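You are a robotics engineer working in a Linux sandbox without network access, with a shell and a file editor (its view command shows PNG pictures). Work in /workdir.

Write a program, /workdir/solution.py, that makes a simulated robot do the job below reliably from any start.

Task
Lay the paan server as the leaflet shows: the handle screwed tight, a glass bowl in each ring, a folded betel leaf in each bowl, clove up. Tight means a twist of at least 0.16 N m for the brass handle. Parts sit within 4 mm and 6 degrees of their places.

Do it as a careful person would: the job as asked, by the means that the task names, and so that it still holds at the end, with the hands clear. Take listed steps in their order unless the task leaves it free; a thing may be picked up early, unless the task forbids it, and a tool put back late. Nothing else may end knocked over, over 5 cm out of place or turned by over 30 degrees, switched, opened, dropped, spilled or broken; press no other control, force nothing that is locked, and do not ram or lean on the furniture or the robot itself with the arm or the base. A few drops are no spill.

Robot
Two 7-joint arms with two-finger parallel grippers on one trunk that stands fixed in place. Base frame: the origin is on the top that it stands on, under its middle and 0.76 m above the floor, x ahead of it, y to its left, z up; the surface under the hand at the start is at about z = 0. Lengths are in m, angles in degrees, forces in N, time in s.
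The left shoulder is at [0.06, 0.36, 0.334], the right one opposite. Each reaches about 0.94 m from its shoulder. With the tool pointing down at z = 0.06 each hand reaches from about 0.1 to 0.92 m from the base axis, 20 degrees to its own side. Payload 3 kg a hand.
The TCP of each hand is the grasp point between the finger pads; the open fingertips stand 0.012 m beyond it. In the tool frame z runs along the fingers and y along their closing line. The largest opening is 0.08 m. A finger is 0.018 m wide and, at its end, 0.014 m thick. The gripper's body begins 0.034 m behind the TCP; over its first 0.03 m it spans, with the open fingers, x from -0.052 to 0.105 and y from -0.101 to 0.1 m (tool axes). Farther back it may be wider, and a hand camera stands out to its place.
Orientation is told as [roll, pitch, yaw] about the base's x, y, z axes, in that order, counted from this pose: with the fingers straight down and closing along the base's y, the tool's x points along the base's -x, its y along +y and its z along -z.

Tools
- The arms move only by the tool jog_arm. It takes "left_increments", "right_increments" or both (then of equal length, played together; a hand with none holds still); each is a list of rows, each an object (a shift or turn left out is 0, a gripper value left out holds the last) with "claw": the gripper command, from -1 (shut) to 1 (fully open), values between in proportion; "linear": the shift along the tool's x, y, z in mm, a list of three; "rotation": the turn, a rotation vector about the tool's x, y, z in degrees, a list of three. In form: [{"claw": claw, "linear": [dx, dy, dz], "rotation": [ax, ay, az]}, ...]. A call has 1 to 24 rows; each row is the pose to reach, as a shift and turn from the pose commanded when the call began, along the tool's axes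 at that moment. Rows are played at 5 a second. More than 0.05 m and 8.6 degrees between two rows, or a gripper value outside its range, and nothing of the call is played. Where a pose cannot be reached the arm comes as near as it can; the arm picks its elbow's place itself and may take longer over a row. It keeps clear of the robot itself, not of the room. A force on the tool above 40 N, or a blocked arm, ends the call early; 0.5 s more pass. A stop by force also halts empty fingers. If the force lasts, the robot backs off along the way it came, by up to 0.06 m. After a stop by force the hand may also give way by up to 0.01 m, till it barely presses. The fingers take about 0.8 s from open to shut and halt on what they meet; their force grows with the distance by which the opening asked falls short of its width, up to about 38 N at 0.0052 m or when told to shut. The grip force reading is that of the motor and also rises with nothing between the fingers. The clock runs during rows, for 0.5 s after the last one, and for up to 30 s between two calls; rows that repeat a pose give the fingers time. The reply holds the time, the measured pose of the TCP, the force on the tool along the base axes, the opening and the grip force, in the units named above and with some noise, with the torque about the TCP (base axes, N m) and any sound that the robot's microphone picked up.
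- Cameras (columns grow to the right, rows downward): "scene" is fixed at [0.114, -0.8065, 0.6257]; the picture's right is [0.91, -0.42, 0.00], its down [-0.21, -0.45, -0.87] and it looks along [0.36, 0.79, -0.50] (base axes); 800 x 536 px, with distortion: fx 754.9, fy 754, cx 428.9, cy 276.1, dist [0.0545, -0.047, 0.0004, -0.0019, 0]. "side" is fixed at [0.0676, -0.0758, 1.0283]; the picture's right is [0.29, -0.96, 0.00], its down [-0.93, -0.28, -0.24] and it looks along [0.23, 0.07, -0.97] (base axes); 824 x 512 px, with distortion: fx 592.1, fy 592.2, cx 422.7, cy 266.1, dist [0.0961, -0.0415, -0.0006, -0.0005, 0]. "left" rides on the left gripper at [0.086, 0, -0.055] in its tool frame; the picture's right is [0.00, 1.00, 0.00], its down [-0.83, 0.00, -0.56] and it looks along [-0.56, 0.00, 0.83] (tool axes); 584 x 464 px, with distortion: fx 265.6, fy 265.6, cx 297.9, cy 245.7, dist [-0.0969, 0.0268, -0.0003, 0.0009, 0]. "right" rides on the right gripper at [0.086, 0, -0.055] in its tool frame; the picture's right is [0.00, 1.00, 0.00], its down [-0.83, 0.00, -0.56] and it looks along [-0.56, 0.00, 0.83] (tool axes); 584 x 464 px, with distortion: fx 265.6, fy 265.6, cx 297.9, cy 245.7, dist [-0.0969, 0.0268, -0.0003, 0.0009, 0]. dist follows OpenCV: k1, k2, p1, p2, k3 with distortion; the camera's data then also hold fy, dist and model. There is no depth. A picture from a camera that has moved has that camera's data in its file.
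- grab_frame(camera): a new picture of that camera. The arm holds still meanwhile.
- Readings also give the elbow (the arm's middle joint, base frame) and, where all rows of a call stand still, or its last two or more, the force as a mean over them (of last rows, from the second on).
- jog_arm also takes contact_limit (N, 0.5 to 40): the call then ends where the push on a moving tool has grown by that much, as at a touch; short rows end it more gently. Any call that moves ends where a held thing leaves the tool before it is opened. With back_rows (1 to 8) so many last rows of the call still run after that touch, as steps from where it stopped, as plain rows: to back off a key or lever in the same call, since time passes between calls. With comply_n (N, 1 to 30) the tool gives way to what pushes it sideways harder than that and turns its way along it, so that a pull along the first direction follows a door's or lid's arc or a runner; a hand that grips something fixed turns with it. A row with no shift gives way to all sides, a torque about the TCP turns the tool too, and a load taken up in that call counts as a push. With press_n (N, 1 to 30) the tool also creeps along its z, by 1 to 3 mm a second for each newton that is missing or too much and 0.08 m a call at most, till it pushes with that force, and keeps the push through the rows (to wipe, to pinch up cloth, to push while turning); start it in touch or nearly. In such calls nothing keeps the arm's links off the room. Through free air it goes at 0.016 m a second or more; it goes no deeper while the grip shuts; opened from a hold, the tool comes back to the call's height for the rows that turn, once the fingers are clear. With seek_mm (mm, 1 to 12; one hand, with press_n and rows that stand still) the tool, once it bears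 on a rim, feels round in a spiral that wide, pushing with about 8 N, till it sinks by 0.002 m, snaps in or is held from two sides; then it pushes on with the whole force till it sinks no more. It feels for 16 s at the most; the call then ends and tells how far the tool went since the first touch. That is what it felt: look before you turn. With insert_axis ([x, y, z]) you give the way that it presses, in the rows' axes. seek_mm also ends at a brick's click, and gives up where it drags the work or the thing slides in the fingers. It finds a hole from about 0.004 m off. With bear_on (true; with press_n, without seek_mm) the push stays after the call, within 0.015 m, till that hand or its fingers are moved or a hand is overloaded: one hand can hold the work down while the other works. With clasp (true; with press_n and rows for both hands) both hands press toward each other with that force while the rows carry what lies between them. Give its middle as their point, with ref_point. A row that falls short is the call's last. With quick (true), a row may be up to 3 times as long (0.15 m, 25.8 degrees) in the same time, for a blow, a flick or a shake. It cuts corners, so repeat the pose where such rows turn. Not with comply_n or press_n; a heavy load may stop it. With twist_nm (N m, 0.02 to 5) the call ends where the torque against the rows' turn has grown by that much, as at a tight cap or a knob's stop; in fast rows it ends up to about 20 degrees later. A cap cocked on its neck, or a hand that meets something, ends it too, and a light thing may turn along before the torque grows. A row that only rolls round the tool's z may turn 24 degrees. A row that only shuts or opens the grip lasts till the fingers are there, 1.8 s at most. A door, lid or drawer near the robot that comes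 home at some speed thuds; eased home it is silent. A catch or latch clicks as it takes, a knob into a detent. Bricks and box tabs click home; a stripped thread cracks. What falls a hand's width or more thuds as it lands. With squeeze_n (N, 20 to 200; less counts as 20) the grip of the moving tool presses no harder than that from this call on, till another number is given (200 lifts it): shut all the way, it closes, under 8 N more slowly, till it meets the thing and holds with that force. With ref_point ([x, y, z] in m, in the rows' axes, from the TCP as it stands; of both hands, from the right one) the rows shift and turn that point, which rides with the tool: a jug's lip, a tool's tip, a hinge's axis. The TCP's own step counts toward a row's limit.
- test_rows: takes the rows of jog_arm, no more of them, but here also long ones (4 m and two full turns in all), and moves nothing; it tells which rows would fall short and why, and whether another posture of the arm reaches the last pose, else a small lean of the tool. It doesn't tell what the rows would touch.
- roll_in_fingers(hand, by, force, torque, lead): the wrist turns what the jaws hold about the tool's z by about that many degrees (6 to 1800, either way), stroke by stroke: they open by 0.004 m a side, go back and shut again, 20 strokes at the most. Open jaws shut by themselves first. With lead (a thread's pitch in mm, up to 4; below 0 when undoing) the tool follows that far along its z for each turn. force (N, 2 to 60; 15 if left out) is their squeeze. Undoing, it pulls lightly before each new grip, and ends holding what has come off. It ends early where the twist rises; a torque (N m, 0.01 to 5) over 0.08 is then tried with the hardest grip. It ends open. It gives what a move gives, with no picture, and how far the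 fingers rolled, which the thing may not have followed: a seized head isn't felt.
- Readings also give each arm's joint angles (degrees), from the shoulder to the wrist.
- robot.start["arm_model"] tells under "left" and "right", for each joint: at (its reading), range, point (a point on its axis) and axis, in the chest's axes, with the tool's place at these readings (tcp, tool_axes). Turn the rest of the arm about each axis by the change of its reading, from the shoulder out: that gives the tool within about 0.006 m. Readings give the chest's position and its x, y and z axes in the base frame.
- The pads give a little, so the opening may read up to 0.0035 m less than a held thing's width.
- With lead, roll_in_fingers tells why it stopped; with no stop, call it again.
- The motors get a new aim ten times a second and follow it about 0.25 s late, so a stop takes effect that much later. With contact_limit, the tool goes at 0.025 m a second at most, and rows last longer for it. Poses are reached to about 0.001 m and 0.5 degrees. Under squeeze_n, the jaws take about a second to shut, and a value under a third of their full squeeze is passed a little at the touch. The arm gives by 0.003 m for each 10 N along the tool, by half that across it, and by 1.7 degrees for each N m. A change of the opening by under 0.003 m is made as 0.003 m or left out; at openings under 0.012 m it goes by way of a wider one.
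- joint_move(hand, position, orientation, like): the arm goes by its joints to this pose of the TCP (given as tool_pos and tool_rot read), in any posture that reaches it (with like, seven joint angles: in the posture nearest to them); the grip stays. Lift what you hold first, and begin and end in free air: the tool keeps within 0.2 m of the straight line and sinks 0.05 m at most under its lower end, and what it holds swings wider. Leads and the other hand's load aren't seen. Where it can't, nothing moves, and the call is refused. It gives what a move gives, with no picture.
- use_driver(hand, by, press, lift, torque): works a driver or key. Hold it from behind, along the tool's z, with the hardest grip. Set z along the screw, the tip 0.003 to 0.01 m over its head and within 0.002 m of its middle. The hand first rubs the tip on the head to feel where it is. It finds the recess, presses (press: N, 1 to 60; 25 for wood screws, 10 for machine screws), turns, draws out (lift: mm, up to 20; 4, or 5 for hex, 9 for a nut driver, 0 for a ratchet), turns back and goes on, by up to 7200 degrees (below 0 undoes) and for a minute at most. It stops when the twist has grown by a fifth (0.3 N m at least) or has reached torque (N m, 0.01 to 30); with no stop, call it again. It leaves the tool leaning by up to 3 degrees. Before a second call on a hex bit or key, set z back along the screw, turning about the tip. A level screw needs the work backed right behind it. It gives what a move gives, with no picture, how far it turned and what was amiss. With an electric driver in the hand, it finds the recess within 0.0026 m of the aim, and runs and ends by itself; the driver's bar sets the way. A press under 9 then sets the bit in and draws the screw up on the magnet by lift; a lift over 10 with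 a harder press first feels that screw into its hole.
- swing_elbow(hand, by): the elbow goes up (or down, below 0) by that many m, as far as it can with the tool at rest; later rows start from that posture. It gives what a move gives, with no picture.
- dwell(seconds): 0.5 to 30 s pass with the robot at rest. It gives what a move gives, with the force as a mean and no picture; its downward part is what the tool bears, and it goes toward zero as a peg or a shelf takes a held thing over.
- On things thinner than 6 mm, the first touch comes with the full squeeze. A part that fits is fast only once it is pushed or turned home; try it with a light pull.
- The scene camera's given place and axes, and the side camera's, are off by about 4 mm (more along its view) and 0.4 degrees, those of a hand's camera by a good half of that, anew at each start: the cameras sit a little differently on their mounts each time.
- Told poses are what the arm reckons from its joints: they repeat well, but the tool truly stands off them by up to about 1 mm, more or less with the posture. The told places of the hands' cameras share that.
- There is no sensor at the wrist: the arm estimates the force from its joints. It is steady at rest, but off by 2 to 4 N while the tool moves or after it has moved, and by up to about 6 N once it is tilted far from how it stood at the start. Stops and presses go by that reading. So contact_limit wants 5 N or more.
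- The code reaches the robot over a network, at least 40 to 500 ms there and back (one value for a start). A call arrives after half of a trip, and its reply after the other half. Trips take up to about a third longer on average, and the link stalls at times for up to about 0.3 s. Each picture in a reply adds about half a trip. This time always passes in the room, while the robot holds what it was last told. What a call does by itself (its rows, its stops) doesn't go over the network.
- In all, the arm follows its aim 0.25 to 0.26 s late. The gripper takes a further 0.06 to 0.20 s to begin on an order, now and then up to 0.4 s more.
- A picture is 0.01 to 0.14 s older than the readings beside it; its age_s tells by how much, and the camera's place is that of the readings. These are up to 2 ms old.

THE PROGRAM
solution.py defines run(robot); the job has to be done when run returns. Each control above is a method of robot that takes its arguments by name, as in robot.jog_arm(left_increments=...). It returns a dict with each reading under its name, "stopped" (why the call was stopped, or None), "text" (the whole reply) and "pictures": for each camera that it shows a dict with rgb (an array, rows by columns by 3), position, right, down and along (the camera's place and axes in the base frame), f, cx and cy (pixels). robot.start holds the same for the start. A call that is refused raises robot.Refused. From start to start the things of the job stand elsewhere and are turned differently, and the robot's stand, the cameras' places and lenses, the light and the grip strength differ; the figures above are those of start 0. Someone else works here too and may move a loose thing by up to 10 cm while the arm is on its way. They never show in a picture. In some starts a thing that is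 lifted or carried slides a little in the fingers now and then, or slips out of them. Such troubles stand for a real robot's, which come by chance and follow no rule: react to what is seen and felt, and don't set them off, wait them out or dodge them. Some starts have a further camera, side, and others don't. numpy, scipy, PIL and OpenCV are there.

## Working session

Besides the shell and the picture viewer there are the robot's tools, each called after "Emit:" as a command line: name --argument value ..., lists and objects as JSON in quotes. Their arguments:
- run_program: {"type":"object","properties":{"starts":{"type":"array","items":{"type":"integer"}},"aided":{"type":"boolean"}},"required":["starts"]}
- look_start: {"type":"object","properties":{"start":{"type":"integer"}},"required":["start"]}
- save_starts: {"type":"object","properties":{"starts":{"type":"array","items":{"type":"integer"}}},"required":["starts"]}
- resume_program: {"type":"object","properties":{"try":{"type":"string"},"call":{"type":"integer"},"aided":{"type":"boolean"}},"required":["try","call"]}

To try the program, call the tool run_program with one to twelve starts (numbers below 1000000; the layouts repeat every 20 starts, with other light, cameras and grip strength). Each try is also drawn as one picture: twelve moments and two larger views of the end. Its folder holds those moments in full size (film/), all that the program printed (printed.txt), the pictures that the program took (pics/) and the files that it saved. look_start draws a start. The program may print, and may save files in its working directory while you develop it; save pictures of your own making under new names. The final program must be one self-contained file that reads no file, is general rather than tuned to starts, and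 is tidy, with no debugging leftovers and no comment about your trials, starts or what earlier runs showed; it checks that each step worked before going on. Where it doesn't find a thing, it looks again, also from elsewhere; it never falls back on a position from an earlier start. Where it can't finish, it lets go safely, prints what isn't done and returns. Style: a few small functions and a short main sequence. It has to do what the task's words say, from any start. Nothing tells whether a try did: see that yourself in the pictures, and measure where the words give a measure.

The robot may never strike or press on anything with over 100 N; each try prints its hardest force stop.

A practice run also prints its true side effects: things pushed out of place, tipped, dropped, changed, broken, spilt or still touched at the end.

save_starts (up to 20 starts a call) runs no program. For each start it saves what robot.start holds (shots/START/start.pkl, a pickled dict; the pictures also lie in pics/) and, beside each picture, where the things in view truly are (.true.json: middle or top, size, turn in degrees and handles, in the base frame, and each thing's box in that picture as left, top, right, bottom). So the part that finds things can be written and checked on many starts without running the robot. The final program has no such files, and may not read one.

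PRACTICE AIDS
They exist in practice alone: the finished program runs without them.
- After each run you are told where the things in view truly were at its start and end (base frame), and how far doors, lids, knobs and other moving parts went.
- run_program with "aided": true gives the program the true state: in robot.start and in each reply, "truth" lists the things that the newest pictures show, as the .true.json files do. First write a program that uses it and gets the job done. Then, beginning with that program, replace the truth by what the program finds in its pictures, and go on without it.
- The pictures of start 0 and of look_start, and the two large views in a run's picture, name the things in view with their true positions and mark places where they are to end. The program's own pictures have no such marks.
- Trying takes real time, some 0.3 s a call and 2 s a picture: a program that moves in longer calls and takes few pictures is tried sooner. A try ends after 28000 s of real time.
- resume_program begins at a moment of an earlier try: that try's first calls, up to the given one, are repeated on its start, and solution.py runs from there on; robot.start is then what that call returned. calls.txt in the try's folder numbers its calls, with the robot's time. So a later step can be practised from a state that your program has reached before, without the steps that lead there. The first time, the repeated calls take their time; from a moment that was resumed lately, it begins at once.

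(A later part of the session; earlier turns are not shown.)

Emit:
run_program --starts '[148,149,150,151,152,153,154,155,156,157,158,159]'

```text
start 148: the program ran to its end; ended at 581 s after 270 calls; force stops 0; side effects: none; picture: runs/054_start148/film.png
truly, at the start (base frame, m): paan server middle [0.305, -0.045, 0.016], turned -90.0 degrees; glass serving bowl middle [0.237, 0.15, 0.035], turned -90.0 degrees; folded betel leaf middle [0.25, -0.269, 0.02], turned -75.0 degrees; glass serving bowl middle [0.355, 0.149, 0.035], turned -50.0 degrees; folded betel leaf middle [0.269, -0.201, 0.02], turned 153.0 degrees; glass serving bowl middle [0.473, 0.148, 0.035], turned -10.0 degrees; folded betel leaf middle [0.403, -0.269, 0.02], turned -7.0 degrees; brass handle middle [0.47, -0.238, 0.071], turned -90.0 degrees; lid middle [0.6, -0.48, 0.093], turned -102.0 degrees; steel cup of cardamom pods middle [0.415, -0.435, 0.02], turned -90.0 degrees; leaflet middle [0.643, -0.08, 0.133], turned -90.0 degrees; lid middle [0.56, -0.65, 0.059], turned -12.0 degrees; honey jar middle [0.6, -0.48, 0.048], turned -102.0 degrees; side plate middle [0.31, -0.635, 0.01], turned -90.0 degrees; steel cup of rock sugar middle [0.47, -0.355, 0.02], turned -90.0 degrees; food box middle [0.56, -0.65, 0.03], turned -12.0 degrees
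truly, at the end (base frame, m): paan server middle [0.305, -0.045, 0.016], turned -90.0 degrees; glass serving bowl middle [0.275, -0.099, 0.043], turned -121.0 degrees; folded betel leaf middle [0.271, 0.005, 0.033], turned -91.0 degrees; glass serving bowl middle [0.369, -0.046, 0.043], turned -65.0 degrees; folded betel leaf middle [0.372, -0.042, 0.033], turned 30.0 degrees; glass serving bowl middle [0.273, 0.009, 0.043], turned 3.0 degrees; folded betel leaf middle [0.278, -0.098, 0.033], turned 29.0 degrees; brass handle middle [0.305, -0.045, 0.082], turned -44.0 degrees; side plate middle [0.31, -0.635, 0.01], turned -90.0 degrees; lid middle [0.56, -0.65, 0.059], turned -12.0 degrees; lid middle [0.6, -0.48, 0.093], turned -102.0 degrees; steel cup of cardamom pods middle [0.415, -0.435, 0.02], turned -90.0 degrees; food box middle [0.56, -0.65, 0.03], turned -12.0 degrees; fresh betel leaf middle [0.399, 0.394, 0.005], its own corners [[0.341, 0.411, 0.004], [0.356, 0.352, 0.006], [0.412, 0.362, 0.005], [0.395, 0.429, 0.004]], 100% lying open; honey jar middle [0.6, -0.48, 0.048], turned -102.0 degrees; steel cup of fennel seeds middle [0.38, -0.35, 0.02], turned -90.0 degrees
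The server is laid.

start 149: the program ran to its end; ended at 500 s after 259 calls; force stops 0; side effects: none; picture: runs/054_start149/film.png
truly, at the start (base frame, m): paan server middle [0.305, 0.055, 0.016], turned -90.0 degrees; glass serving bowl middle [0.237, 0.25, 0.035], turned -90.0 degrees; folded betel leaf middle [0.242, -0.148, 0.02], turned -65.0 degrees; glass serving bowl middle [0.355, 0.25, 0.035], turned -50.0 degrees; folded betel leaf middle [0.319, -0.133, 0.02], turned -18.0 degrees; glass serving bowl middle [0.473, 0.25, 0.035], turned -10.0 degrees; folded betel leaf middle [0.411, -0.147, 0.02], turned 147.0 degrees; brass handle middle [0.47, -0.138, 0.071], turned -90.0 degrees; lid middle [0.6, -0.38, 0.093], turned -102.0 degrees; honey jar middle [0.6, -0.38, 0.048], turned -102.0 degrees; steel cup of rock sugar middle [0.47, -0.255, 0.02], turned -90.0 degrees; lid middle [0.56, -0.55, 0.059], turned -12.0 degrees; leaflet middle [0.643, 0.02, 0.133], turned -90.0 degrees; steel cup of cardamom pods middle [0.415, -0.335, 0.02], turned -90.0 degrees; food box middle [0.56, -0.55, 0.03], turned -12.0 degrees; steel cup of fennel seeds middle [0.38, -0.25, 0.02], turned -90.0 degrees
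truly, at the end (base frame, m): paan server middle [0.305, 0.055, 0.016], turned -90.0 degrees; glass serving bowl middle [0.272, 0.0, 0.043], turned -137.0 degrees; folded betel leaf middle [0.278, 0.111, 0.033], turned 29.0 degrees; glass serving bowl middle [0.368, 0.052, 0.043], turned -64.0 degrees; folded betel leaf middle [0.371, 0.055, 0.033], turned 30.0 degrees; glass serving bowl middle [0.274, 0.109, 0.043], turned 3.0 degrees; folded betel leaf middle [0.269, 0.002, 0.033], turned 151.0 degrees; brass handle middle [0.305, 0.055, 0.082], turned -54.0 degrees; side plate middle [0.31, -0.535, 0.01], turned -90.0 degrees; napkin middle [0.31, 0.685, 0.002], its own corners [[0.233, 0.753, 0.001], [0.232, 0.747, 0.002], [0.237, 0.748, 0.003], [0.239, 0.75, 0.004]], 27% lying open; lid middle [0.56, -0.55, 0.059], turned -12.0 degrees; fresh betel leaf middle [0.399, 0.494, 0.005], its own corners [[0.341, 0.511, 0.004], [0.356, 0.452, 0.006], [0.412, 0.462, 0.005], [0.395, 0.529, 0.004]], 100% lying open; steel thali middle [0.37, 0.46, 0.012], turned -90.0 degrees; fresh betel leaf middle [0.321, 0.455, 0.005], its own corners [[0.297, 0.398, 0.004], [0.355, 0.404, 0.005], [0.325, 0.52, 0.004], [0.321, 0.52, 0.004]], 100% lying open; food box middle [0.56, -0.55, 0.03], turned -12.0 degrees; fresh betel leaf middle [0.397, 0.416, 0.005], its own corners [[0.359, 0.455, 0.005], [0.345, 0.406, 0.006], [0.402, 0.39, 0.005], [0.416, 0.437, 0.004]], 100% lying open
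The server is laid.

start 150: the program ran to its end; ended at 634 s after 313 calls; force stops 0; side effects: none; picture: runs/054_start150/film.png
truly, at the start (base frame, m): paan server middle [0.305, 0.155, 0.016], turned -90.0 degrees; glass serving bowl middle [0.237, 0.35, 0.035], turned -90.0 degrees; folded betel leaf middle [0.199, -0.08, 0.02], turned -104.0 degrees; glass serving bowl middle [0.355, 0.35, 0.035], turned -50.0 degrees; folded betel leaf middle [0.309, -0.015, 0.02], turned 87.0 degrees; glass serving bowl middle [0.473, 0.35, 0.035], turned -10.0 degrees; folded betel leaf middle [0.182, -0.004, 0.015], turned -132.0 degrees; brass handle middle [0.472, -0.035, 0.071], turned -91.0 degrees; lid middle [0.6, -0.28, 0.093], turned -102.0 degrees; steel cup of rock sugar middle [0.47, -0.155, 0.02], turned -90.0 degrees; leaflet middle [0.65, 0.108, 0.133], turned -91.0 degrees; honey jar middle [0.6, -0.28, 0.048], turned -102.0 degrees; steel cup of fennel seeds middle [0.38, -0.15, 0.02], turned -90.0 degrees; steel cup of cardamom pods middle [0.415, -0.235, 0.02], turned -90.0 degrees; leaf board middle [0.357, -0.033, 0.01], turned -91.0 degrees; glass bowl middle [0.664, 0.402, 0.027], turned -1.0 degrees
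truly, at the end (base frame, m): paan server middle [0.305, 0.155, 0.016], turned -90.0 degrees; glass serving bowl middle [0.271, 0.101, 0.043], turned 179.0 degrees; folded betel leaf middle [0.366, 0.153, 0.033], turned -90.0 degrees; glass serving bowl middle [0.367, 0.156, 0.043], turned -51.0 degrees; folded betel leaf middle [0.268, 0.104, 0.033], turned 149.0 degrees; glass serving bowl middle [0.272, 0.211, 0.043], turned 127.0 degrees; folded betel leaf middle [0.274, 0.212, 0.033], turned 28.0 degrees; brass handle middle [0.305, 0.155, 0.082], turned -55.0 degrees; fresh betel leaf middle [0.399, 0.594, 0.005], its own corners [[0.341, 0.611, 0.004], [0.356, 0.552, 0.006], [0.412, 0.562, 0.005], [0.395, 0.629, 0.004]], 100% lying open; steel thali middle [0.37, 0.56, 0.012], turned -90.0 degrees; fresh betel leaf middle [0.321, 0.555, 0.005], its own corners [[0.297, 0.498, 0.004], [0.355, 0.504, 0.005], [0.324, 0.62, 0.004], [0.321, 0.62, 0.004]], 100% lying open; fresh betel leaf middle [0.397, 0.516, 0.005], its own corners [[0.359, 0.555, 0.005], [0.345, 0.506, 0.006], [0.402, 0.49, 0.005], [0.416, 0.537, 0.004]], 100% lying open; napkin middle [0.31, 0.785, 0.002], its own corners [[0.233, 0.853, 0.001], [0.232, 0.847, 0.002], [0.237, 0.848, 0.003], [0.239, 0.85, 0.004]], 27% lying open; side plate middle [0.31, -0.435, 0.01], turned -90.0 degrees; lid middle [0.56, -0.45, 0.059], turned -12.0 degrees; steel tumbler middle [0.615, 0.515, 0.049], turned -90.0 degrees
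The server is laid.

start 151: the program ran to its end; ended at 573 s after 322 calls; force stops 0; side effects: none; picture: runs/054_start151/film.png
truly, at the start (base frame, m): paan server middle [0.305, 0.155, 0.016], turned -90.0 degrees; glass serving bowl middle [0.237, 0.35, 0.035], turned -90.0 degrees; folded betel leaf middle [0.258, -0.072, 0.02], turned 39.0 degrees; glass serving bowl middle [0.355, 0.35, 0.035], turned -50.0 degrees; folded betel leaf middle [0.321, -0.002, 0.02], turned 97.0 degrees; glass serving bowl middle [0.473, 0.35, 0.035], turned -10.0 degrees; folded betel leaf middle [0.37, -0.07, 0.02], turned 18.0 degrees; brass handle middle [0.47, -0.038, 0.071], turned -90.0 degrees; lid middle [0.6, -0.28, 0.093], turned -102.0 degrees; glass bowl middle [0.644, 0.399, 0.027], turned 4.0 degrees; steel tumbler middle [0.615, 0.515, 0.049], turned -90.0 degrees; folded betel leaf piece middle [0.639, 0.398, 0.011], its own corners [[0.633, 0.385, 0.011], [0.632, 0.386, 0.014], [0.651, 0.411, 0.017], [0.654, 0.411, 0.016]], 52% lying open; rolled betel leaf piece middle [0.636, 0.416, 0.011], its own corners [[0.625, 0.407, 0.007], [0.623, 0.408, 0.009], [0.645, 0.429, 0.016], [0.648, 0.427, 0.013]], 37% lying open; pointed betel leaf piece middle [0.652, 0.413, 0.009], its own corners [[0.642, 0.393, 0.005], [0.627, 0.407, 0.006], [0.67, 0.419, 0.017], [0.671, 0.417, 0.017]], 100% lying open; dark betel leaf piece middle [0.647, 0.4, 0.006], its own corners [[0.639, 0.381, 0.006], [0.627, 0.392, 0.006], [0.649, 0.417, 0.006], [0.665, 0.398, 0.007]], 100% lying open; pale betel leaf piece middle [0.652, 0.388, 0.005], its own corners [[0.647, 0.382, 0.005], [0.646, 0.385, 0.005], [0.656, 0.395, 0.005], [0.659, 0.393, 0.006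]], 100% lying open
truly, at the end (base frame, m): paan server middle [0.305, 0.155, 0.016], turned -90.0 degrees; glass serving bowl middle [0.272, 0.099, 0.043], turned -177.0 degrees; folded betel leaf middle [0.275, 0.212, 0.033], turned 29.0 degrees; glass serving bowl middle [0.367, 0.156, 0.043], turned -51.0 degrees; folded betel leaf middle [0.363, 0.158, 0.033], turned 149.0 degrees; glass serving bowl middle [0.272, 0.209, 0.043], turned 126.0 degrees; folded betel leaf middle [0.276, 0.101, 0.033], turned 30.0 degrees; brass handle middle [0.305, 0.155, 0.082], turned -60.0 degrees; fresh betel leaf middle [0.399, 0.594, 0.005], its own corners [[0.341, 0.611, 0.004], [0.356, 0.552, 0.006], [0.412, 0.562, 0.005], [0.395, 0.629, 0.004]], 100% lying open; steel thali middle [0.37, 0.56, 0.012], turned -90.0 degrees; fresh betel leaf middle [0.321, 0.555, 0.005], its own corners [[0.297, 0.498, 0.004], [0.355, 0.504, 0.005], [0.324, 0.62, 0.004], [0.321, 0.62, 0.004]], 100% lying open; fresh betel leaf middle [0.397, 0.516, 0.005], its own corners [[0.359, 0.555, 0.005], [0.345, 0.506, 0.006], [0.402, 0.49, 0.005], [0.416, 0.537, 0.004]], 100% lying open; napkin middle [0.31, 0.785, 0.002], its own corners [[0.233, 0.853, 0.001], [0.232, 0.847, 0.002], [0.237, 0.848, 0.003], [0.239, 0.85, 0.004]], 27% lying open; side plate middle [0.31, -0.435, 0.01], turned -90.0 degrees; lid middle [0.56, -0.45, 0.059], turned -12.0 degrees; steel tumbler middle [0.615, 0.515, 0.049], turned -90.0 degrees
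The server is laid.

start 152: the program ran to its end; ended at 876 s after 517 calls; force stops 0; side effects: server paan1 broken; picture: runs/054_start152/film.png
truly, at the start (base frame, m): paan server middle [0.32, 0.054, 0.016], turned -89.0 degrees; glass serving bowl middle [0.237, 0.25, 0.035], turned -90.0 degrees; folded betel leaf middle [0.181, -0.143, 0.015], turned -122.0 degrees; glass serving bowl middle [0.355, 0.25, 0.035], turned -50.0 degrees; folded betel leaf middle [0.264, -0.117, 0.02], turned 109.0 degrees; glass serving bowl middle [0.473, 0.25, 0.035], turned -10.0 degrees; folded betel leaf middle [0.347, -0.141, 0.02], turned -135.0 degrees; brass handle middle [0.47, -0.138, 0.071], turned -90.0 degrees; leaflet middle [0.645, 0.036, 0.133], turned -89.0 degrees; lid middle [0.6, -0.38, 0.093], turned -102.0 degrees; lid middle [0.56, -0.55, 0.059], turned -12.0 degrees; honey jar middle [0.6, -0.38, 0.048], turned -102.0 degrees; food box middle [0.56, -0.55, 0.03], turned -12.0 degrees; steel cup of cardamom pods middle [0.415, -0.335, 0.02], turned -90.0 degrees; glass bowl middle [0.688, 0.312, 0.027], turned 0.0 degrees; folded betel leaf piece middle [0.683, 0.312, 0.011], its own corners [[0.676, 0.299, 0.011], [0.676, 0.3, 0.014], [0.696, 0.324, 0.017], [0.699, 0.324, 0.016]], 51% lying open
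truly, at the end (base frame, m): paan server middle [0.32, 0.054, 0.016], turned -89.0 degrees; glass serving bowl middle [0.288, -0.003, 0.043], turned -135.0 degrees; folded betel leaf middle [0.288, 0.106, 0.033], turned -88.0 degrees; glass serving bowl middle [0.383, 0.055, 0.043], turned -63.0 degrees; folded betel leaf middle [0.379, 0.057, 0.033], turned 148.0 degrees; glass serving bowl middle [0.288, 0.109, 0.043], turned 5.0 degrees; folded betel leaf middle [0.288, -0.004, 0.033], turned -89.0 degrees; brass handle middle [0.32, 0.054, 0.082], turned -58.0 degrees; side plate middle [0.31, -0.535, 0.01], turned -90.0 degrees; napkin middle [0.31, 0.685, 0.002], its own corners [[0.233, 0.753, 0.001], [0.232, 0.747, 0.002], [0.237, 0.748, 0.003], [0.239, 0.75, 0.004]], 27% lying open; lid middle [0.56, -0.55, 0.059], turned -12.0 degrees; fresh betel leaf middle [0.399, 0.494, 0.005], its own corners [[0.341, 0.511, 0.004], [0.356, 0.452, 0.006], [0.412, 0.462, 0.005], [0.395, 0.529, 0.004]], 100% lying open; steel thali middle [0.37, 0.46, 0.012], turned -90.0 degrees; fresh betel leaf middle [0.321, 0.455, 0.005], its own corners [[0.297, 0.398, 0.004], [0.355, 0.404, 0.005], [0.325, 0.52, 0.004], [0.321, 0.52, 0.004]], 100% lying open; food box middle [0.56, -0.55, 0.03], turned -12.0 degrees; fresh betel leaf middle [0.397, 0.416, 0.005], its own corners [[0.359, 0.455, 0.005], [0.345, 0.406, 0.006], [0.402, 0.39, 0.005], [0.416, 0.437, 0.004]], 100% lying open
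Setback: neither hand can get the leaf to its place
The server is laid.

start 153: the program ran to its end; ended at 900 s after 543 calls; force stops 0; side effects: none; picture: runs/054_start153/film.png
truly, at the start (base frame, m): paan server middle [0.255, 0.005, 0.016], turned -90.0 degrees; glass serving bowl middle [0.187, 0.2, 0.035], turned -90.0 degrees; folded betel leaf middle [0.141, -0.244, 0.018], turned 49.0 degrees; glass serving bowl middle [0.305, 0.2, 0.035], turned -50.0 degrees; folded betel leaf middle [0.433, -0.048, 0.012], turned 155.0 degrees; glass serving bowl middle [0.423, 0.2, 0.035], turned -10.0 degrees; folded betel leaf middle [0.329, -0.189, 0.02], turned 29.0 degrees; brass handle middle [0.405, -0.185, 0.071], turned -90.0 degrees; leaflet middle [0.603, -0.031, 0.133], turned -90.0 degrees; lid middle [0.55, -0.43, 0.093], turned -102.0 degrees; steel cup of rock sugar middle [0.42, -0.305, 0.02], turned -90.0 degrees; steel cup of cardamom pods middle [0.365, -0.385, 0.02], turned -90.0 degrees; steel cup of fennel seeds middle [0.33, -0.3, 0.02], turned -90.0 degrees; honey jar middle [0.55, -0.43, 0.048], turned -102.0 degrees; leaf board middle [0.29, -0.185, 0.01], turned -90.0 degrees; lid middle [0.51, -0.6, 0.059], turned -12.0 degrees
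truly, at the end (base frame, m): paan server middle [0.255, 0.005, 0.016], turned -90.0 degrees; glass serving bowl middle [0.222, -0.05, 0.043], turned -165.0 degrees; folded betel leaf middle [0.221, -0.054, 0.033], turned -90.0 degrees; glass serving bowl middle [0.318, 0.004, 0.043], turned -64.0 degrees; folded betel leaf middle [0.316, 0.001, 0.033], turned -90.0 degrees; glass serving bowl middle [0.224, 0.059, 0.043], turned -70.0 degrees; folded betel leaf middle [0.226, 0.062, 0.033], turned 29.0 degrees; brass handle middle [0.255, 0.005, 0.082], turned -50.0 degrees; lid middle [0.51, -0.6, 0.059], turned -12.0 degrees; side plate middle [0.26, -0.585, 0.01], turned -90.0 degrees; food box middle [0.51, -0.6, 0.03], turned -12.0 degrees; lid middle [0.55, -0.43, 0.093], turned -102.0 degrees; fresh betel leaf middle [0.349, 0.444, 0.005], its own corners [[0.291, 0.461, 0.004], [0.306, 0.402, 0.006], [0.362, 0.412, 0.005], [0.345, 0.479, 0.004]], 100% lying open; steel thali middle [0.32, 0.41, 0.012], turned -90.0 degrees; steel cup of cardamom pods middle [0.365, -0.385, 0.02], turned -90.0 degrees; fresh betel leaf middle [0.271, 0.405, 0.005], its own corners [[0.247, 0.348, 0.004], [0.305, 0.354, 0.005], [0.274, 0.47, 0.004], [0.271, 0.47, 0.004]], 100% lying open
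Setback: the leaf does not go down into its place
Setback: the leaf does not go down into its place
The server is laid.

start 154: the program ran to its end; ended at 564 s after 271 calls; force stops 0; side effects: none; picture: runs/054_start154/film.png
truly, at the start (base frame, m): paan server middle [0.255, 0.005, 0.016], turned -90.0 degrees; glass serving bowl middle [0.157, 0.201, 0.035], turned -5.0 degrees; folded betel leaf middle [0.194, -0.222, 0.02], turned -87.0 degrees; glass serving bowl middle [0.305, 0.2, 0.035], turned -50.0 degrees; folded betel leaf middle [0.263, -0.217, 0.02], turned 47.0 degrees; glass serving bowl middle [0.423, 0.2, 0.035], turned -10.0 degrees; folded betel leaf middle [0.335, -0.19, 0.02], turned 31.0 degrees; brass handle middle [0.411, -0.184, 0.071], turned -88.0 degrees; leaflet middle [0.602, -0.027, 0.133], turned -90.0 degrees; lid middle [0.55, -0.43, 0.093], turned -102.0 degrees; lid middle [0.51, -0.6, 0.059], turned -12.0 degrees; steel cup of cardamom pods middle [0.365, -0.385, 0.02], turned -90.0 degrees; honey jar middle [0.55, -0.43, 0.048], turned -102.0 degrees; food box middle [0.51, -0.6, 0.03], turned -12.0 degrees; steel cup of rock sugar middle [0.42, -0.305, 0.02], turned -90.0 degrees; steel cup of fennel seeds middle [0.33, -0.3, 0.02], turned -90.0 degrees
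truly, at the end (base frame, m): paan server middle [0.255, 0.005, 0.016], turned -90.0 degrees; glass serving bowl middle [0.224, -0.049, 0.043], turned -81.0 degrees; folded betel leaf middle [0.223, 0.054, 0.033], turned -90.0 degrees; glass serving bowl middle [0.32, 0.004, 0.043], turned -63.0 degrees; folded betel leaf middle [0.322, 0.005, 0.033], turned 30.0 degrees; glass serving bowl middle [0.225, 0.061, 0.043], turned -70.0 degrees; folded betel leaf middle [0.227, -0.049, 0.033], turned 30.0 degrees; brass handle middle [0.255, 0.005, 0.082], turned -44.0 degrees; lid middle [0.51, -0.6, 0.059], turned -12.0 degrees; side plate middle [0.26, -0.585, 0.01], turned -90.0 degrees; napkin middle [0.26, 0.635, 0.002], its own corners [[0.183, 0.703, 0.001], [0.182, 0.697, 0.002], [0.187, 0.698, 0.003], [0.189, 0.7, 0.004]], 27% lying open; water jug middle [0.59, 0.61, 0.105], turned -125.0 degrees; food box middle [0.51, -0.6, 0.03], turned -12.0 degrees; lid middle [0.55, -0.43, 0.093], turned -102.0 degrees; fresh betel leaf middle [0.349, 0.444, 0.005], its own corners [[0.291, 0.461, 0.004], [0.306, 0.402, 0.006], [0.362, 0.412, 0.005], [0.345, 0.479, 0.004]], 100% lying open; steel thali middle [0.32, 0.41, 0.012], turned -90.0 degrees
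The server is laid.

start 155: the program ran to its end; ended at 505 s after 273 calls; force stops 0; side effects: none; picture: runs/054_start155/film.png
truly, at the start (base frame, m): paan server middle [0.305, 0.005, 0.016], turned -90.0 degrees; glass serving bowl middle [0.237, 0.2, 0.035], turned -90.0 degrees; folded betel leaf middle [0.218, -0.174, 0.02], turned 69.0 degrees; glass serving bowl middle [0.355, 0.2, 0.035], turned -50.0 degrees; folded betel leaf middle [0.322, -0.156, 0.02], turned -60.0 degrees; glass serving bowl middle [0.473, 0.2, 0.035], turned -10.0 degrees; folded betel leaf middle [0.49, -0.131, 0.02], turned 104.0 degrees; brass handle middle [0.475, -0.182, 0.071], turned -88.0 degrees; leaflet middle [0.653, -0.045, 0.133], turned -91.0 degrees; lid middle [0.6, -0.43, 0.093], turned -102.0 degrees; honey jar middle [0.6, -0.43, 0.048], turned -102.0 degrees; lid middle [0.56, -0.6, 0.059], turned -12.0 degrees; steel cup of rock sugar middle [0.47, -0.305, 0.02], turned -90.0 degrees; steel cup of cardamom pods middle [0.415, -0.385, 0.02], turned -90.0 degrees; glass bowl middle [0.699, 0.26, 0.027], turned 1.0 degrees; food box middle [0.56, -0.6, 0.03], turned -12.0 degrees
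truly, at the end (base frame, m): paan server middle [0.305, 0.005, 0.016], turned -90.0 degrees; glass serving bowl middle [0.275, -0.048, 0.043], turned -135.0 degrees; folded betel leaf middle [0.27, 0.063, 0.033], turned 150.0 degrees; glass serving bowl middle [0.368, 0.004, 0.043], turned -64.0 degrees; folded betel leaf middle [0.369, 0.001, 0.033], turned -90.0 degrees; glass serving bowl middle [0.273, 0.06, 0.043], turned 5.0 degrees; folded betel leaf middle [0.271, -0.047, 0.033], turned 150.0 degrees; brass handle middle [0.305, 0.005, 0.082], turned -52.0 degrees; side plate middle [0.31, -0.585, 0.01], turned -90.0 degrees; napkin middle [0.31, 0.635, 0.002], its own corners [[0.233, 0.703, 0.001], [0.232, 0.697, 0.002], [0.237, 0.698, 0.003], [0.239, 0.7, 0.004]], 27% lying open; lid middle [0.56, -0.6, 0.059], turned -12.0 degrees; fresh betel leaf middle [0.399, 0.444, 0.005], its own corners [[0.341, 0.461, 0.004], [0.356, 0.402, 0.006], [0.412, 0.412, 0.005], [0.395, 0.479, 0.004]], 100% lying open; food box middle [0.56, -0.6, 0.03], turned -12.0 degrees; steel thali middle [0.37, 0.41, 0.012], turned -90.0 degrees; lid middle [0.6, -0.43, 0.093], turned -102.0 degrees; fresh betel leaf middle [0.321, 0.405, 0.005], its own corners [[0.297, 0.348, 0.004], [0.355, 0.354, 0.005], [0.325, 0.47, 0.004], [0.321, 0.47, 0.004]], 100% lying open
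The server is laid.

start 156: the program ran to its end; ended at 498 s after 262 calls; force stops 0; side effects: none; picture: runs/054_start156/film.png
truly, at the start (base frame, m): paan server middle [0.316, 0.147, 0.016], turned -89.0 degrees; glass serving bowl middle [0.237, 0.35, 0.035], turned -90.0 degrees; folded betel leaf middle [0.246, -0.078, 0.02], turned 109.0 degrees; glass serving bowl middle [0.355, 0.35, 0.035], turned -50.0 degrees; folded betel leaf middle [0.319, -0.033, 0.02], turned -18.0 degrees; glass serving bowl middle [0.473, 0.35, 0.035], turned -10.0 degrees; folded betel leaf middle [0.394, -0.042, 0.02], turned 29.0 degrees; brass handle middle [0.47, -0.038, 0.071], turned -90.0 degrees; lid middle [0.6, -0.28, 0.093], turned -102.0 degrees; steel cup of rock sugar middle [0.47, -0.155, 0.02], turned -90.0 degrees; honey jar middle [0.6, -0.28, 0.048], turned -102.0 degrees; steel cup of fennel seeds middle [0.38, -0.15, 0.02], turned -90.0 degrees; steel cup of cardamom pods middle [0.415, -0.235, 0.02], turned -90.0 degrees; glass bowl middle [0.676, 0.4, 0.027], turned -4.0 degrees; steel tumbler middle [0.615, 0.515, 0.049], turned -90.0 degrees; folded betel leaf piece middle [0.671, 0.401, 0.011], its own corners [[0.663, 0.388, 0.011], [0.663, 0.389, 0.014], [0.684, 0.412, 0.017], [0.688, 0.411, 0.016]], 51% lying open
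truly, at the end (base frame, m): paan server middle [0.316, 0.147, 0.016], turned -89.0 degrees; glass serving bowl middle [0.285, 0.091, 0.043], turned 177.0 degrees; folded betel leaf middle [0.278, 0.204, 0.033], turned 151.0 degrees; glass serving bowl middle [0.38, 0.146, 0.043], turned -65.0 degrees; folded betel leaf middle [0.382, 0.15, 0.033], turned 31.0 degrees; glass serving bowl middle [0.283, 0.201, 0.043], turned -41.0 degrees; folded betel leaf middle [0.289, 0.094, 0.033], turned 32.0 degrees; brass handle middle [0.316, 0.147, 0.082], turned -69.0 degrees; fresh betel leaf middle [0.399, 0.594, 0.005], its own corners [[0.341, 0.611, 0.004], [0.356, 0.552, 0.006], [0.412, 0.562, 0.005], [0.395, 0.629, 0.004]], 100% lying open; steel thali middle [0.37, 0.56, 0.012], turned -90.0 degrees; fresh betel leaf middle [0.321, 0.555, 0.005], its own corners [[0.297, 0.498, 0.004], [0.355, 0.504, 0.005], [0.324, 0.62, 0.004], [0.321, 0.62, 0.004]], 100% lying open; fresh betel leaf middle [0.397, 0.516, 0.005], its own corners [[0.359, 0.555, 0.005], [0.345, 0.506, 0.006], [0.402, 0.49, 0.005], [0.416, 0.537, 0.004]], 100% lying open; napkin middle [0.31, 0.785, 0.002], its own corners [[0.233, 0.853, 0.001], [0.232, 0.847, 0.002], [0.237, 0.848, 0.003], [0.239, 0.85, 0.004]], 27% lying open; side plate middle [0.31, -0.435, 0.01], turned -90.0 degrees; lid middle [0.56, -0.45, 0.059], turned -12.0 degrees; steel tumbler middle [0.615, 0.515, 0.049], turned -90.0 degrees
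The server is laid.

start 157: the program ran to its end; ended at 661 s after 355 calls; force stops 0; side effects: none; picture: runs/054_start157/film.png
truly, at the start (base frame, m): paan server middle [0.31, -0.046, 0.016], turned -90.0 degrees; glass serving bowl middle [0.237, 0.15, 0.035], turned -90.0 degrees; folded betel leaf middle [0.245, -0.28, 0.02], turned 56.0 degrees; glass serving bowl middle [0.355, 0.15, 0.035], turned -50.0 degrees; folded betel leaf middle [0.319, -0.233, 0.02], turned -18.0 degrees; glass serving bowl middle [0.473, 0.15, 0.035], turned -10.0 degrees; folded betel leaf middle [0.419, -0.246, 0.02], turned 90.0 degrees; brass handle middle [0.47, -0.238, 0.071], turned -90.0 degrees; leaflet middle [0.651, -0.086, 0.133], turned -90.0 degrees; lid middle [0.6, -0.48, 0.093], turned -102.0 degrees; steel cup of cardamom pods middle [0.415, -0.435, 0.02], turned -90.0 degrees; honey jar middle [0.6, -0.48, 0.048], turned -102.0 degrees; steel cup of rock sugar middle [0.47, -0.355, 0.02], turned -90.0 degrees; steel cup of fennel seeds middle [0.38, -0.35, 0.02], turned -90.0 degrees; lid middle [0.56, -0.65, 0.059], turned -12.0 degrees; food box middle [0.56, -0.65, 0.03], turned -12.0 degrees
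truly, at the end (base frame, m): paan server middle [0.31, -0.046, 0.016], turned -90.0 degrees; glass serving bowl middle [0.279, -0.101, 0.043], turned -90.0 degrees; folded betel leaf middle [0.281, 0.012, 0.033], turned 30.0 degrees; glass serving bowl middle [0.374, -0.046, 0.043], turned -64.0 degrees; folded betel leaf middle [0.379, -0.044, 0.033], turned 31.0 degrees; glass serving bowl middle [0.278, 0.01, 0.043], turned -40.0 degrees; folded betel leaf middle [0.282, -0.099, 0.033], turned 31.0 degrees; brass handle middle [0.31, -0.046, 0.082], turned -59.0 degrees; side plate middle [0.31, -0.635, 0.01], turned -90.0 degrees; napkin middle [0.31, 0.585, 0.002], its own corners [[0.233, 0.653, 0.001], [0.232, 0.647, 0.002], [0.237, 0.648, 0.003], [0.239, 0.65, 0.004]], 27% lying open; lid middle [0.56, -0.65, 0.059], turned -12.0 degrees; lid middle [0.6, -0.48, 0.093], turned -102.0 degrees; steel cup of cardamom pods middle [0.415, -0.435, 0.02], turned -90.0 degrees; food box middle [0.56, -0.65, 0.03], turned -12.0 degrees; water jug middle [0.64, 0.56, 0.105], turned -125.0 degrees; fresh betel leaf middle [0.399, 0.394, 0.005], its own corners [[0.341, 0.411, 0.004], [0.356, 0.352, 0.006], [0.412, 0.362, 0.005], [0.395, 0.429, 0.004]], 100% lying open
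The server is laid.

start 158: the program ran to its end; ended at 555 s after 300 calls; force stops 0; side effects: none; picture: runs/054_start158/film.png
truly, at the start (base frame, m): paan server middle [0.305, 0.005, 0.016], turned -90.0 degrees; glass serving bowl middle [0.237, 0.2, 0.035], turned -90.0 degrees; folded betel leaf middle [0.2, -0.187, 0.02], turned -109.0 degrees; glass serving bowl middle [0.355, 0.2, 0.035], turned -50.0 degrees; folded betel leaf middle [0.307, -0.185, 0.02], turned -15.0 degrees; glass serving bowl middle [0.473, 0.2, 0.035], turned -10.0 degrees; folded betel leaf middle [0.398, -0.184, 0.02], turned -154.0 degrees; brass handle middle [0.458, -0.183, 0.071], turned -87.0 degrees; lid middle [0.6, -0.43, 0.093], turned -102.0 degrees; leaflet middle [0.641, -0.048, 0.133], turned -90.0 degrees; lid middle [0.56, -0.6, 0.059], turned -12.0 degrees; honey jar middle [0.6, -0.43, 0.048], turned -102.0 degrees; steel cup of cardamom pods middle [0.415, -0.385, 0.02], turned -90.0 degrees; food box middle [0.56, -0.6, 0.03], turned -12.0 degrees; steel cup of rock sugar middle [0.47, -0.305, 0.02], turned -90.0 degrees; steel cup of fennel seeds middle [0.38, -0.3, 0.02], turned -90.0 degrees
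truly, at the end (base frame, m): paan server middle [0.305, 0.005, 0.016], turned -90.0 degrees; glass serving bowl middle [0.272, -0.048, 0.043], turned -136.0 degrees; folded betel leaf middle [0.274, 0.055, 0.033], turned -89.0 degrees; glass serving bowl middle [0.369, 0.003, 0.043], turned -64.0 degrees; folded betel leaf middle [0.372, 0.006, 0.033], turned 27.0 degrees; glass serving bowl middle [0.273, 0.058, 0.043], turned 4.0 degrees; folded betel leaf middle [0.27, -0.048, 0.033], turned 150.0 degrees; brass handle middle [0.305, 0.005, 0.082], turned -57.0 degrees; side plate middle [0.31, -0.585, 0.01], turned -90.0 degrees; lid middle [0.56, -0.6, 0.059], turned -12.0 degrees; fresh betel leaf middle [0.399, 0.444, 0.005], its own corners [[0.341, 0.461, 0.004], [0.356, 0.402, 0.006], [0.412, 0.412, 0.005], [0.395, 0.479, 0.004]], 100% lying open; food box middle [0.56, -0.6, 0.03], turned -12.0 degrees; steel thali middle [0.37, 0.41, 0.012], turned -90.0 degrees; lid middle [0.6, -0.43, 0.093], turned -102.0 degrees; steel cup of cardamom pods middle [0.415, -0.385, 0.02], turned -90.0 degrees; fresh betel leaf middle [0.321, 0.405, 0.005], its own corners [[0.297, 0.348, 0.004], [0.355, 0.354, 0.005], [0.325, 0.47, 0.004], [0.321, 0.47, 0.004]], 100% lying open
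The server is laid.

start 159: the program ran to its end; ended at 533 s after 271 calls; force stops 0; side effects: none; picture: runs/054_start159/film.png
truly, at the start (base frame, m): paan server middle [0.305, 0.105, 0.016], turned -90.0 degrees; glass serving bowl middle [0.237, 0.3, 0.035], turned -90.0 degrees; folded betel leaf middle [0.207, -0.123, 0.02], turned -171.0 degrees; glass serving bowl middle [0.355, 0.3, 0.035], turned -50.0 degrees; folded betel leaf middle [0.312, -0.053, 0.02], turned -160.0 degrees; glass serving bowl middle [0.485, 0.264, 0.035], turned 92.0 degrees; folded betel leaf middle [0.405, -0.067, 0.02], turned 177.0 degrees; brass handle middle [0.466, -0.08, 0.071], turned -90.0 degrees; lid middle [0.6, -0.33, 0.093], turned -102.0 degrees; honey jar middle [0.6, -0.33, 0.048], turned -102.0 degrees; leaflet middle [0.643, 0.07, 0.133], turned -90.0 degrees; steel cup of rock sugar middle [0.47, -0.205, 0.02], turned -90.0 degrees; lid middle [0.56, -0.5, 0.059], turned -12.0 degrees; steel cup of cardamom pods middle [0.415, -0.285, 0.02], turned -90.0 degrees; food box middle [0.56, -0.5, 0.03], turned -12.0 degrees; steel cup of fennel seeds middle [0.38, -0.2, 0.02], turned -90.0 degrees
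truly, at the end (base frame, m): paan server middle [0.305, 0.105, 0.016], turned -90.0 degrees; glass serving bowl middle [0.272, 0.05, 0.043], turned -164.0 degrees; folded betel leaf middle [0.271, 0.156, 0.033], turned -89.0 degrees; glass serving bowl middle [0.367, 0.107, 0.043], turned -64.0 degrees; folded betel leaf middle [0.362, 0.108, 0.033], turned 150.0 degrees; glass serving bowl middle [0.274, 0.159, 0.043], turned 109.0 degrees; folded betel leaf middle [0.268, 0.052, 0.033], turned 150.0 degrees; brass handle middle [0.305, 0.105, 0.082], turned -59.0 degrees; fresh betel leaf middle [0.399, 0.544, 0.005], its own corners [[0.341, 0.561, 0.004], [0.356, 0.502, 0.006], [0.412, 0.512, 0.005], [0.395, 0.579, 0.004]], 100% lying open; steel thali middle [0.37, 0.51, 0.012], turned -90.0 degrees; fresh betel leaf middle [0.321, 0.505, 0.005], its own corners [[0.297, 0.448, 0.004], [0.355, 0.454, 0.005], [0.325, 0.57, 0.004], [0.321, 0.57, 0.004]], 100% lying open; napkin middle [0.31, 0.735, 0.002], its own corners [[0.233, 0.803, 0.001], [0.232, 0.797, 0.002], [0.237, 0.798, 0.003], [0.239, 0.8, 0.004]], 27% lying open; side plate middle [0.31, -0.485, 0.01], turned -90.0 degrees; fresh betel leaf middle [0.397, 0.466, 0.005], its own corners [[0.359, 0.505, 0.005], [0.345, 0.456, 0.006], [0.402, 0.44, 0.005], [0.416, 0.487, 0.004]], 100% lying open; lid middle [0.56, -0.5, 0.059], turned -12.0 degrees; food box middle [0.56, -0.5, 0.03], turned -12.0 degrees
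The server is laid.
```

```bash
cd /workdir; ls runs/054_start152; ls runs/054_start152/pics | grep png | tr '\n' ' '; echo; awk '{printf "%s:%s:%s ", $1,$2,substr($4,1,4)}' runs/054_start152/calls.txt | cut -c1-9000
```

```text
calls.txt
film
film.png
pics
printed.txt
solution.py
000_left.png 000_right.png 000_scene.png 000_side.png 011_left.png 015_left.png 018_left.png 022_left.png 025_left.png 035_right.png 038_right.png 042_right.png 045_right.png 049_right.png 055_right.png 063_right.png 068_right.png 076_right.png 086_right.png 091_right.png 098_right.png 103_right.png 109_right.png 116_right.png 123_right.png 127_right.png 133_right.png 139_right.png 146_right.png 150_right.png 157_right.png 160_right.png 163_right.png 173_left.png 178_left.png 185_left.png 198_left.png 203_left.png 211_left.png 215_left.png 221_left.png 240_left.png 243_left.png 252_left.png 256_left.png 261_left.png 271_left.png 275_left.png 285_left.png 289_left.png 294_left.png 348_left.png 351_left.png 360_left.png 364_left.png 370_left.png 373_left.png 380_right.png 383_right.png 386_right.png 390_right.png 394_right.png 398_right.png 403_right.png 456_right.png 459_right.png 470_right.png 475_right.png 480_right.png 523_right.png 526_right.png 535_right.png 540_right.png 544_right.png 548_right.png 552_right.png 556_right.png 
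1:0.1:test 2:1.4:jog_ 3:1.7:test 4:2.6:jog_ 5:2.8:test 6:5.2:jog_ 7:6.6:join 8:6.9:test 9:9.4:jog_ 10:9.6:grab 11:9.9:test 12:11.7:jog_ 13:11.9:grab 14:12.7:test 15:14.8:jog_ 16:15.0:grab 17:15.4:test 18:18.3:jog_ 19:18.5:grab 20:18.9:test 21:21.9:jog_ 22:22.1:grab 23:22.7:test 24:27.8:jog_ 25:28.7:jog_ 26:30.2:join 27:30.4:test 28:33.7:jog_ 29:34.6:jog_ 30:34.8:grab 31:35.2:test 32:36.9:jog_ 33:37.1:grab 34:37.9:test 35:39.7:jog_ 36:40.0:grab 37:40.4:test 38:43.3:jog_ 39:43.5:grab 40:43.9:test 41:46.6:jog_ 42:46.8:grab 43:59.9:test 44:60.1:test 45:62.9:jog_ 46:64.2:jog_ 47:64.4:grab 48:65.8:jog_ 49:68.2:jog_ 50:69.3:jog_ 51:70.6:dwel 52:72.4:jog_ 53:72.6:grab 54:73.1:test 55:76.8:jog_ 56:77.7:jog_ 57:78.0:grab 58:78.4:test 59:79.3:jog_ 60:82.4:jog_ 61:83.5:jog_ 62:83.7:test 63:85.1:jog_ 64:85.3:grab 65:88.6:jog_ 66:150.6:roll 67:194.1:roll 68:206.3:roll 69:208.4:jog_ 70:208.6:grab 71:210.3:test 72:210.5:test 73:212.7:jog_ 74:216.6:jog_ 75:216.8:grab 76:218.2:jog_ 77:220.6:jog_ 78:221.9:jog_ 79:223.2:dwel 80:224.9:jog_ 81:225.1:grab 82:225.8:test 83:229.8:jog_ 84:230.8:jog_ 85:231.1:grab 86:231.9:test 87:232.8:jog_ 88:235.6:jog_ 89:236.9:jog_ 90:238.6:jog_ 91:238.8:grab 92:240.4:test 93:240.7:test 94:243.8:jog_ 95:244.7:jog_ 96:248.8:jog_ 97:249.1:grab 98:250.5:jog_ 99:252.9:jog_ 100:254.2:jog_ 101:255.5:dwel 102:257.2:jog_ 103:257.4:grab 104:258.1:test 105:261.7:jog_ 106:262.6:jog_ 107:262.9:grab 108:263.5:test 109:264.4:jog_ 110:267.3:jog_ 111:268.5:jog_ 112:270.3:jog_ 113:270.5:grab 114:272.3:test 115:272.5:test 116:276.6:jog_ 117:280.5:jog_ 118:280.7:grab 119:282.1:jog_ 120:284.5:jog_ 121:285.8:jog_ 122:287.1:dwel 123:288.8:jog_ 124:289.1:grab 125:289.8:test 126:294.9:jog_ 127:295.9:jog_ 128:296.1:grab 129:296.7:test 130:297.6:jog_ 131:300.6:jog_ 132:301.7:jog_ 133:303.4:jog_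 134:303.6:grab 135:304.1:test 136:309.4:jog_ 137:309.6:grab 138:310.1:test 139:314.4:jog_ 140:314.6:grab 141:315.2:test 142:321.2:jog_ 143:322.2:jog_ 144:324.4:join 145:324.7:test 146:330.2:jog_ 147:332.5:jog_ 148:335.2:jog_ 149:335.4:grab 150:335.9:test 151:340.1:jog_ 152:342.2:jog_ 153:342.5:grab 154:345.8:test 155:346.1:test 156:346.5:test 157:346.8:test 158:349.5:jog_ 159:354.5:jog_ 160:354.7:grab 161:356.1:jog_ 162:358.4:jog_ 163:359.5:jog_ 164:360.9:dwel 165:361.8:jog_ 166:363.3:jog_ 167:364.6:dwel 168:366.1:jog_ 169:367.4:jog_ 170:368.7:dwel 171:370.4:jog_ 172:370.7:grab 173:371.1:test 174:375.9:jog_ 175:377.6:jog_ 176:377.8:grab 177:378.1:test 178:381.8:jog_ 179:383.0:jog_ 180:384.7:jog_ 181:385.0:test 182:389.1:jog_ 183:390.8:jog_ 184:391.1:grab 185:391.5:test 186:395.0:jog_ 187:396.7:jog_ 188:396.9:grab 189:400.1:test 190:400.3:test 191:403.0:jog_ 192:407.5:jog_ 193:407.7:grab 194:409.1:jog_ 195:411.4:jog_ 196:412.6:jog_ 197:413.9:dwel 198:415.3:jog_ 199:417.0:jog_ 200:418.3:dwel 201:419.7:jog_ 202:421.1:jog_ 203:422.4:dwel 204:423.9:jog_ 205:425.3:jog_ 206:426.6:dwel 207:427.8:jog_ 208:429.7:jog_ 209:431.0:dwel 210:432.7:jog_ 211:432.9:grab 212:433.3:test 213:437.0:jog_ 214:437.2:grab 215:437.6:test 216:441.3:jog_ 217:442.5:jog_ 218:444.2:jog_ 219:444.5:test 220:447.4:jog_ 221:449.1:jog_ 222:449.3:grab 223:449.7:test 224:453.2:jog_ 225:455.1:jog_ 226:455.3:grab 227:458.9:test 228:459.1:test 229:461.1:jog_ 230:465.6:jog_ 231:465.8:grab 232:467.1:jog_ 233:469.6:jog_ 234:470.9:jog_ 235:472.2:dwel 236:473.6:jog_ 237:475.1:jog_ 238:476.4:dwel 239:478.1:jog_ 240:478.3:grab 241:478.7:test 242:481.7:jog_ 243:482.6:jog_ 244:482.9:grab 245:483.2:test 246:484.2:jog_ 247:487.9:jog_ 248:489.0:jog_ 249:490.7:jog_ 250:491.0:test 251:495.1:jog_ 252:496.4:jog_ 253:496.6:grab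 254:496.9:test 255:501.1:jog_ 256:502.6:jog_ 257:502.8:grab 258:506.5:test 259:506.8:test 260:509.5:jog_ 261:513.4:jog_ 262:513.6:grab 263:515.2:jog_ 264:517.5:jog_ 265:518.7:jog_ 266:520.0:dwel 267:521.4:jog_ 268:522.9:jog_ 269:524.2:dwel 270:525.6:jog_ 271:527.0:jog_ 272:528.3:dwel 273:529.8:jog_ 274:531.2:jog_ 275:532.5:dwel 276:533.9:jog_ 277:535.3:jog_ 278:536.7:dwel 279:538.1:jog_ 280:539.4:jog_ 281:540.7:dwel 282:541.8:jog_ 283:542.9:jog_ 284:544.2:dwel 285:545.7:jog_ 286:547.1:jog_ 287:548.5:dwel 288:549.6:jog_ 289:551.0:jog_ 290:552.3:dwel 291:553.7:jog_ 292:555.2:jog_ 293:556.5:dwel 294:557.7:jog_ 295:559.0:jog_ 296:560.3:dwel 297:561.4:jog_ 298:562.9:jog_ 299:564.2:dwel 300:565.4:jog_ 301:566.8:jog_ 302:568.2:dwel 303:569.3:jog_ 304:570.7:jog_ 305:572.0:dwel 306:573.3:jog_ 307:574.7:jog_ 308:576.1:dwel 309:577.5:jog_ 310:578.9:jog_ 311:580.2:dwel 312:581.1:jog_ 313:581.4:grab 314:581.7:test 315:582.8:jog_ 316:583.0:grab 317:583.4:test 318:584.6:jog_ 319:585.7:jog_ 320:587.4:jog_ 321:587.8:test 322:593.3:jog_ 323:594.8:jog_ 324:596.2:jog_ 325:596.4:grab 326:596.8:test 327:600.5:jog_ 328:601.8:jog_ 329:602.0:grab 330:605.0:test 331:608.0:jog_ 332:608.2:test 333:611.9:jog_ 334:612.1:grab 335:612.5:test 336:615.0:jog_ 337:615.2:grab 338:615.5:test 339:619.2:jog_ 340:624.8:join 341:625.1:test 342:628.5:jog_ 343:629.5:jog_ 344:629.9:grab 345:630.3:test 346:632.0:jog_ 347:632.2:grab 348:639.6:test 349:641.3:jog_ 350:641.5:grab 351:641.9:test 352:646.2:jog_ 353:646.5:grab 354:647.0:test 355:651.0:jog_ 356:652.3:jog_ 357:652.6:grab 358:653.0:test 359:657.1:jog_ 360:658.6:jog_ 361:658.9:grab 362:663.2:test 363:663.4:test 364:665.5:jog_ 365:669.5:jog_ 366:669.7:grab 367:671.1:jog_ 368:673.4:jog_ 369:674.5:jog_ 370:675.9:dwel 371:677.0:jog_ 372:678.3:jog_ 373:679.6:dwel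 374:680.7:jog_ 375:682.1:jog_ 376:683.5:dwel 377:684.9:jog_ 378:686.4:jog_ 379:687.7:dwel 380:688.8:jog_ 381:690.5:jog_ 382:691.8:dwel 383:692.9:jog_ 384:694.4:jog_ 385:695.9:dwel 386:697.0:jog_ 387:698.3:jog_ 388:699.7:dwel 389:700.8:jog_ 390:702.1:jog_ 391:703.4:dwel 392:704.8:jog_ 393:706.3:jog_ 394:707.6:dwel 395:708.7:jog_ 396:710.1:jog_ 397:711.4:dwel 398:712.8:jog_ 399:714.2:jog_ 400:715.6:dwel 401:716.7:jog_ 402:718.0:jog_ 403:719.3:dwel 404:720.7:jog_ 405:722.1:jog_ 406:723.4:dwel 407:724.5:jog_ 408:725.8:jog_ 409:727.1:dwel 410:728.2:jog_ 411:729.6:jog_ 412:730.9:dwel 413:732.0:jog_ 414:733.1:jog_ 415:734.5:dwel 416:735.4:jog_ 417:735.6:grab 418:735.9:test 419:736.9:jog_ 420:737.1:grab 421:737.4:test 422:738.4:jog_ 423:739.6:jog_ 424:740.9:jog_ 425:742.0:jog_ 426:743.1:jog_ 427:744.9:jog_ 428:745.1:test 429:750.6:jog_ 430:752.1:jog_ 431:752.3:grab 432:752.8:test 433:756.9:jog_ 434:758.4:jog_ 435:758.6:grab 436:762.5:test 437:762.8:test 438:764.8:jog_ 439:768.8:jog_ 440:769.1:grab 441:770.4:jog_ 442:772.7:jog_ 443:773.8:jog_ 444:775.1:dwel 445:776.3:jog_ 446:777.8:jog_ 447:779.1:dwel 448:780.2:jog_ 449:781.7:jog_ 450:783.1:dwel 451:784.5:jog_ 452:785.8:jog_ 453:787.1:dwel 454:788.2:jog_ 455:789.4:jog_ 456:790.7:dwel 457:792.1:jog_ 458:793.5:jog_ 459:794.9:dwel 460:796.0:jog_ 461:797.3:jog_ 462:798.6:dwel 463:799.8:jog_ 464:801.1:jog_ 465:802.4:dwel 466:803.9:jog_ 467:805.3:jog_ 468:806.6:dwel 469:807.7:jog_ 470:809.2:jog_ 471:810.6:dwel 472:812.0:jog_ 473:813.4:jog_ 474:814.7:dwel 475:815.9:jog_ 476:817.4:jog_ 477:818.7:dwel 478:819.9:jog_ 479:821.2:jog_ 480:822.5:dwel 481:823.4:jog_ 482:823.6:grab 483:824.0:test 484:825.1:jog_ 485:825.2:grab 486:825.6:test 487:826.5:jog_ 488:827.6:jog_ 489:828.6:jog_ 490:830.3:jog_ 491:830.6:test 492:836.2:jog_ 493:837.5:jog_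 494:837.7:grab 495:838.1:test 496:842.2:jog_ 497:843.7:jog_ 498:843.9:grab 499:844.7:test 500:848.1:jog_ 501:849.7:jog_ 502:849.9:grab 503:850.3:test 504:854.4:jog_ 505:855.7:jog_ 506:855.9:grab 507:856.6:test 508:860.3:jog_ 509:861.6:jog_ 510:861.9:grab 511:862.2:test 512:865.8:jog_ 513:867.4:jog_ 514:867.6:grab 515:868.2:test 516:874.3:jog_ 517:876.0:jog_ 
```

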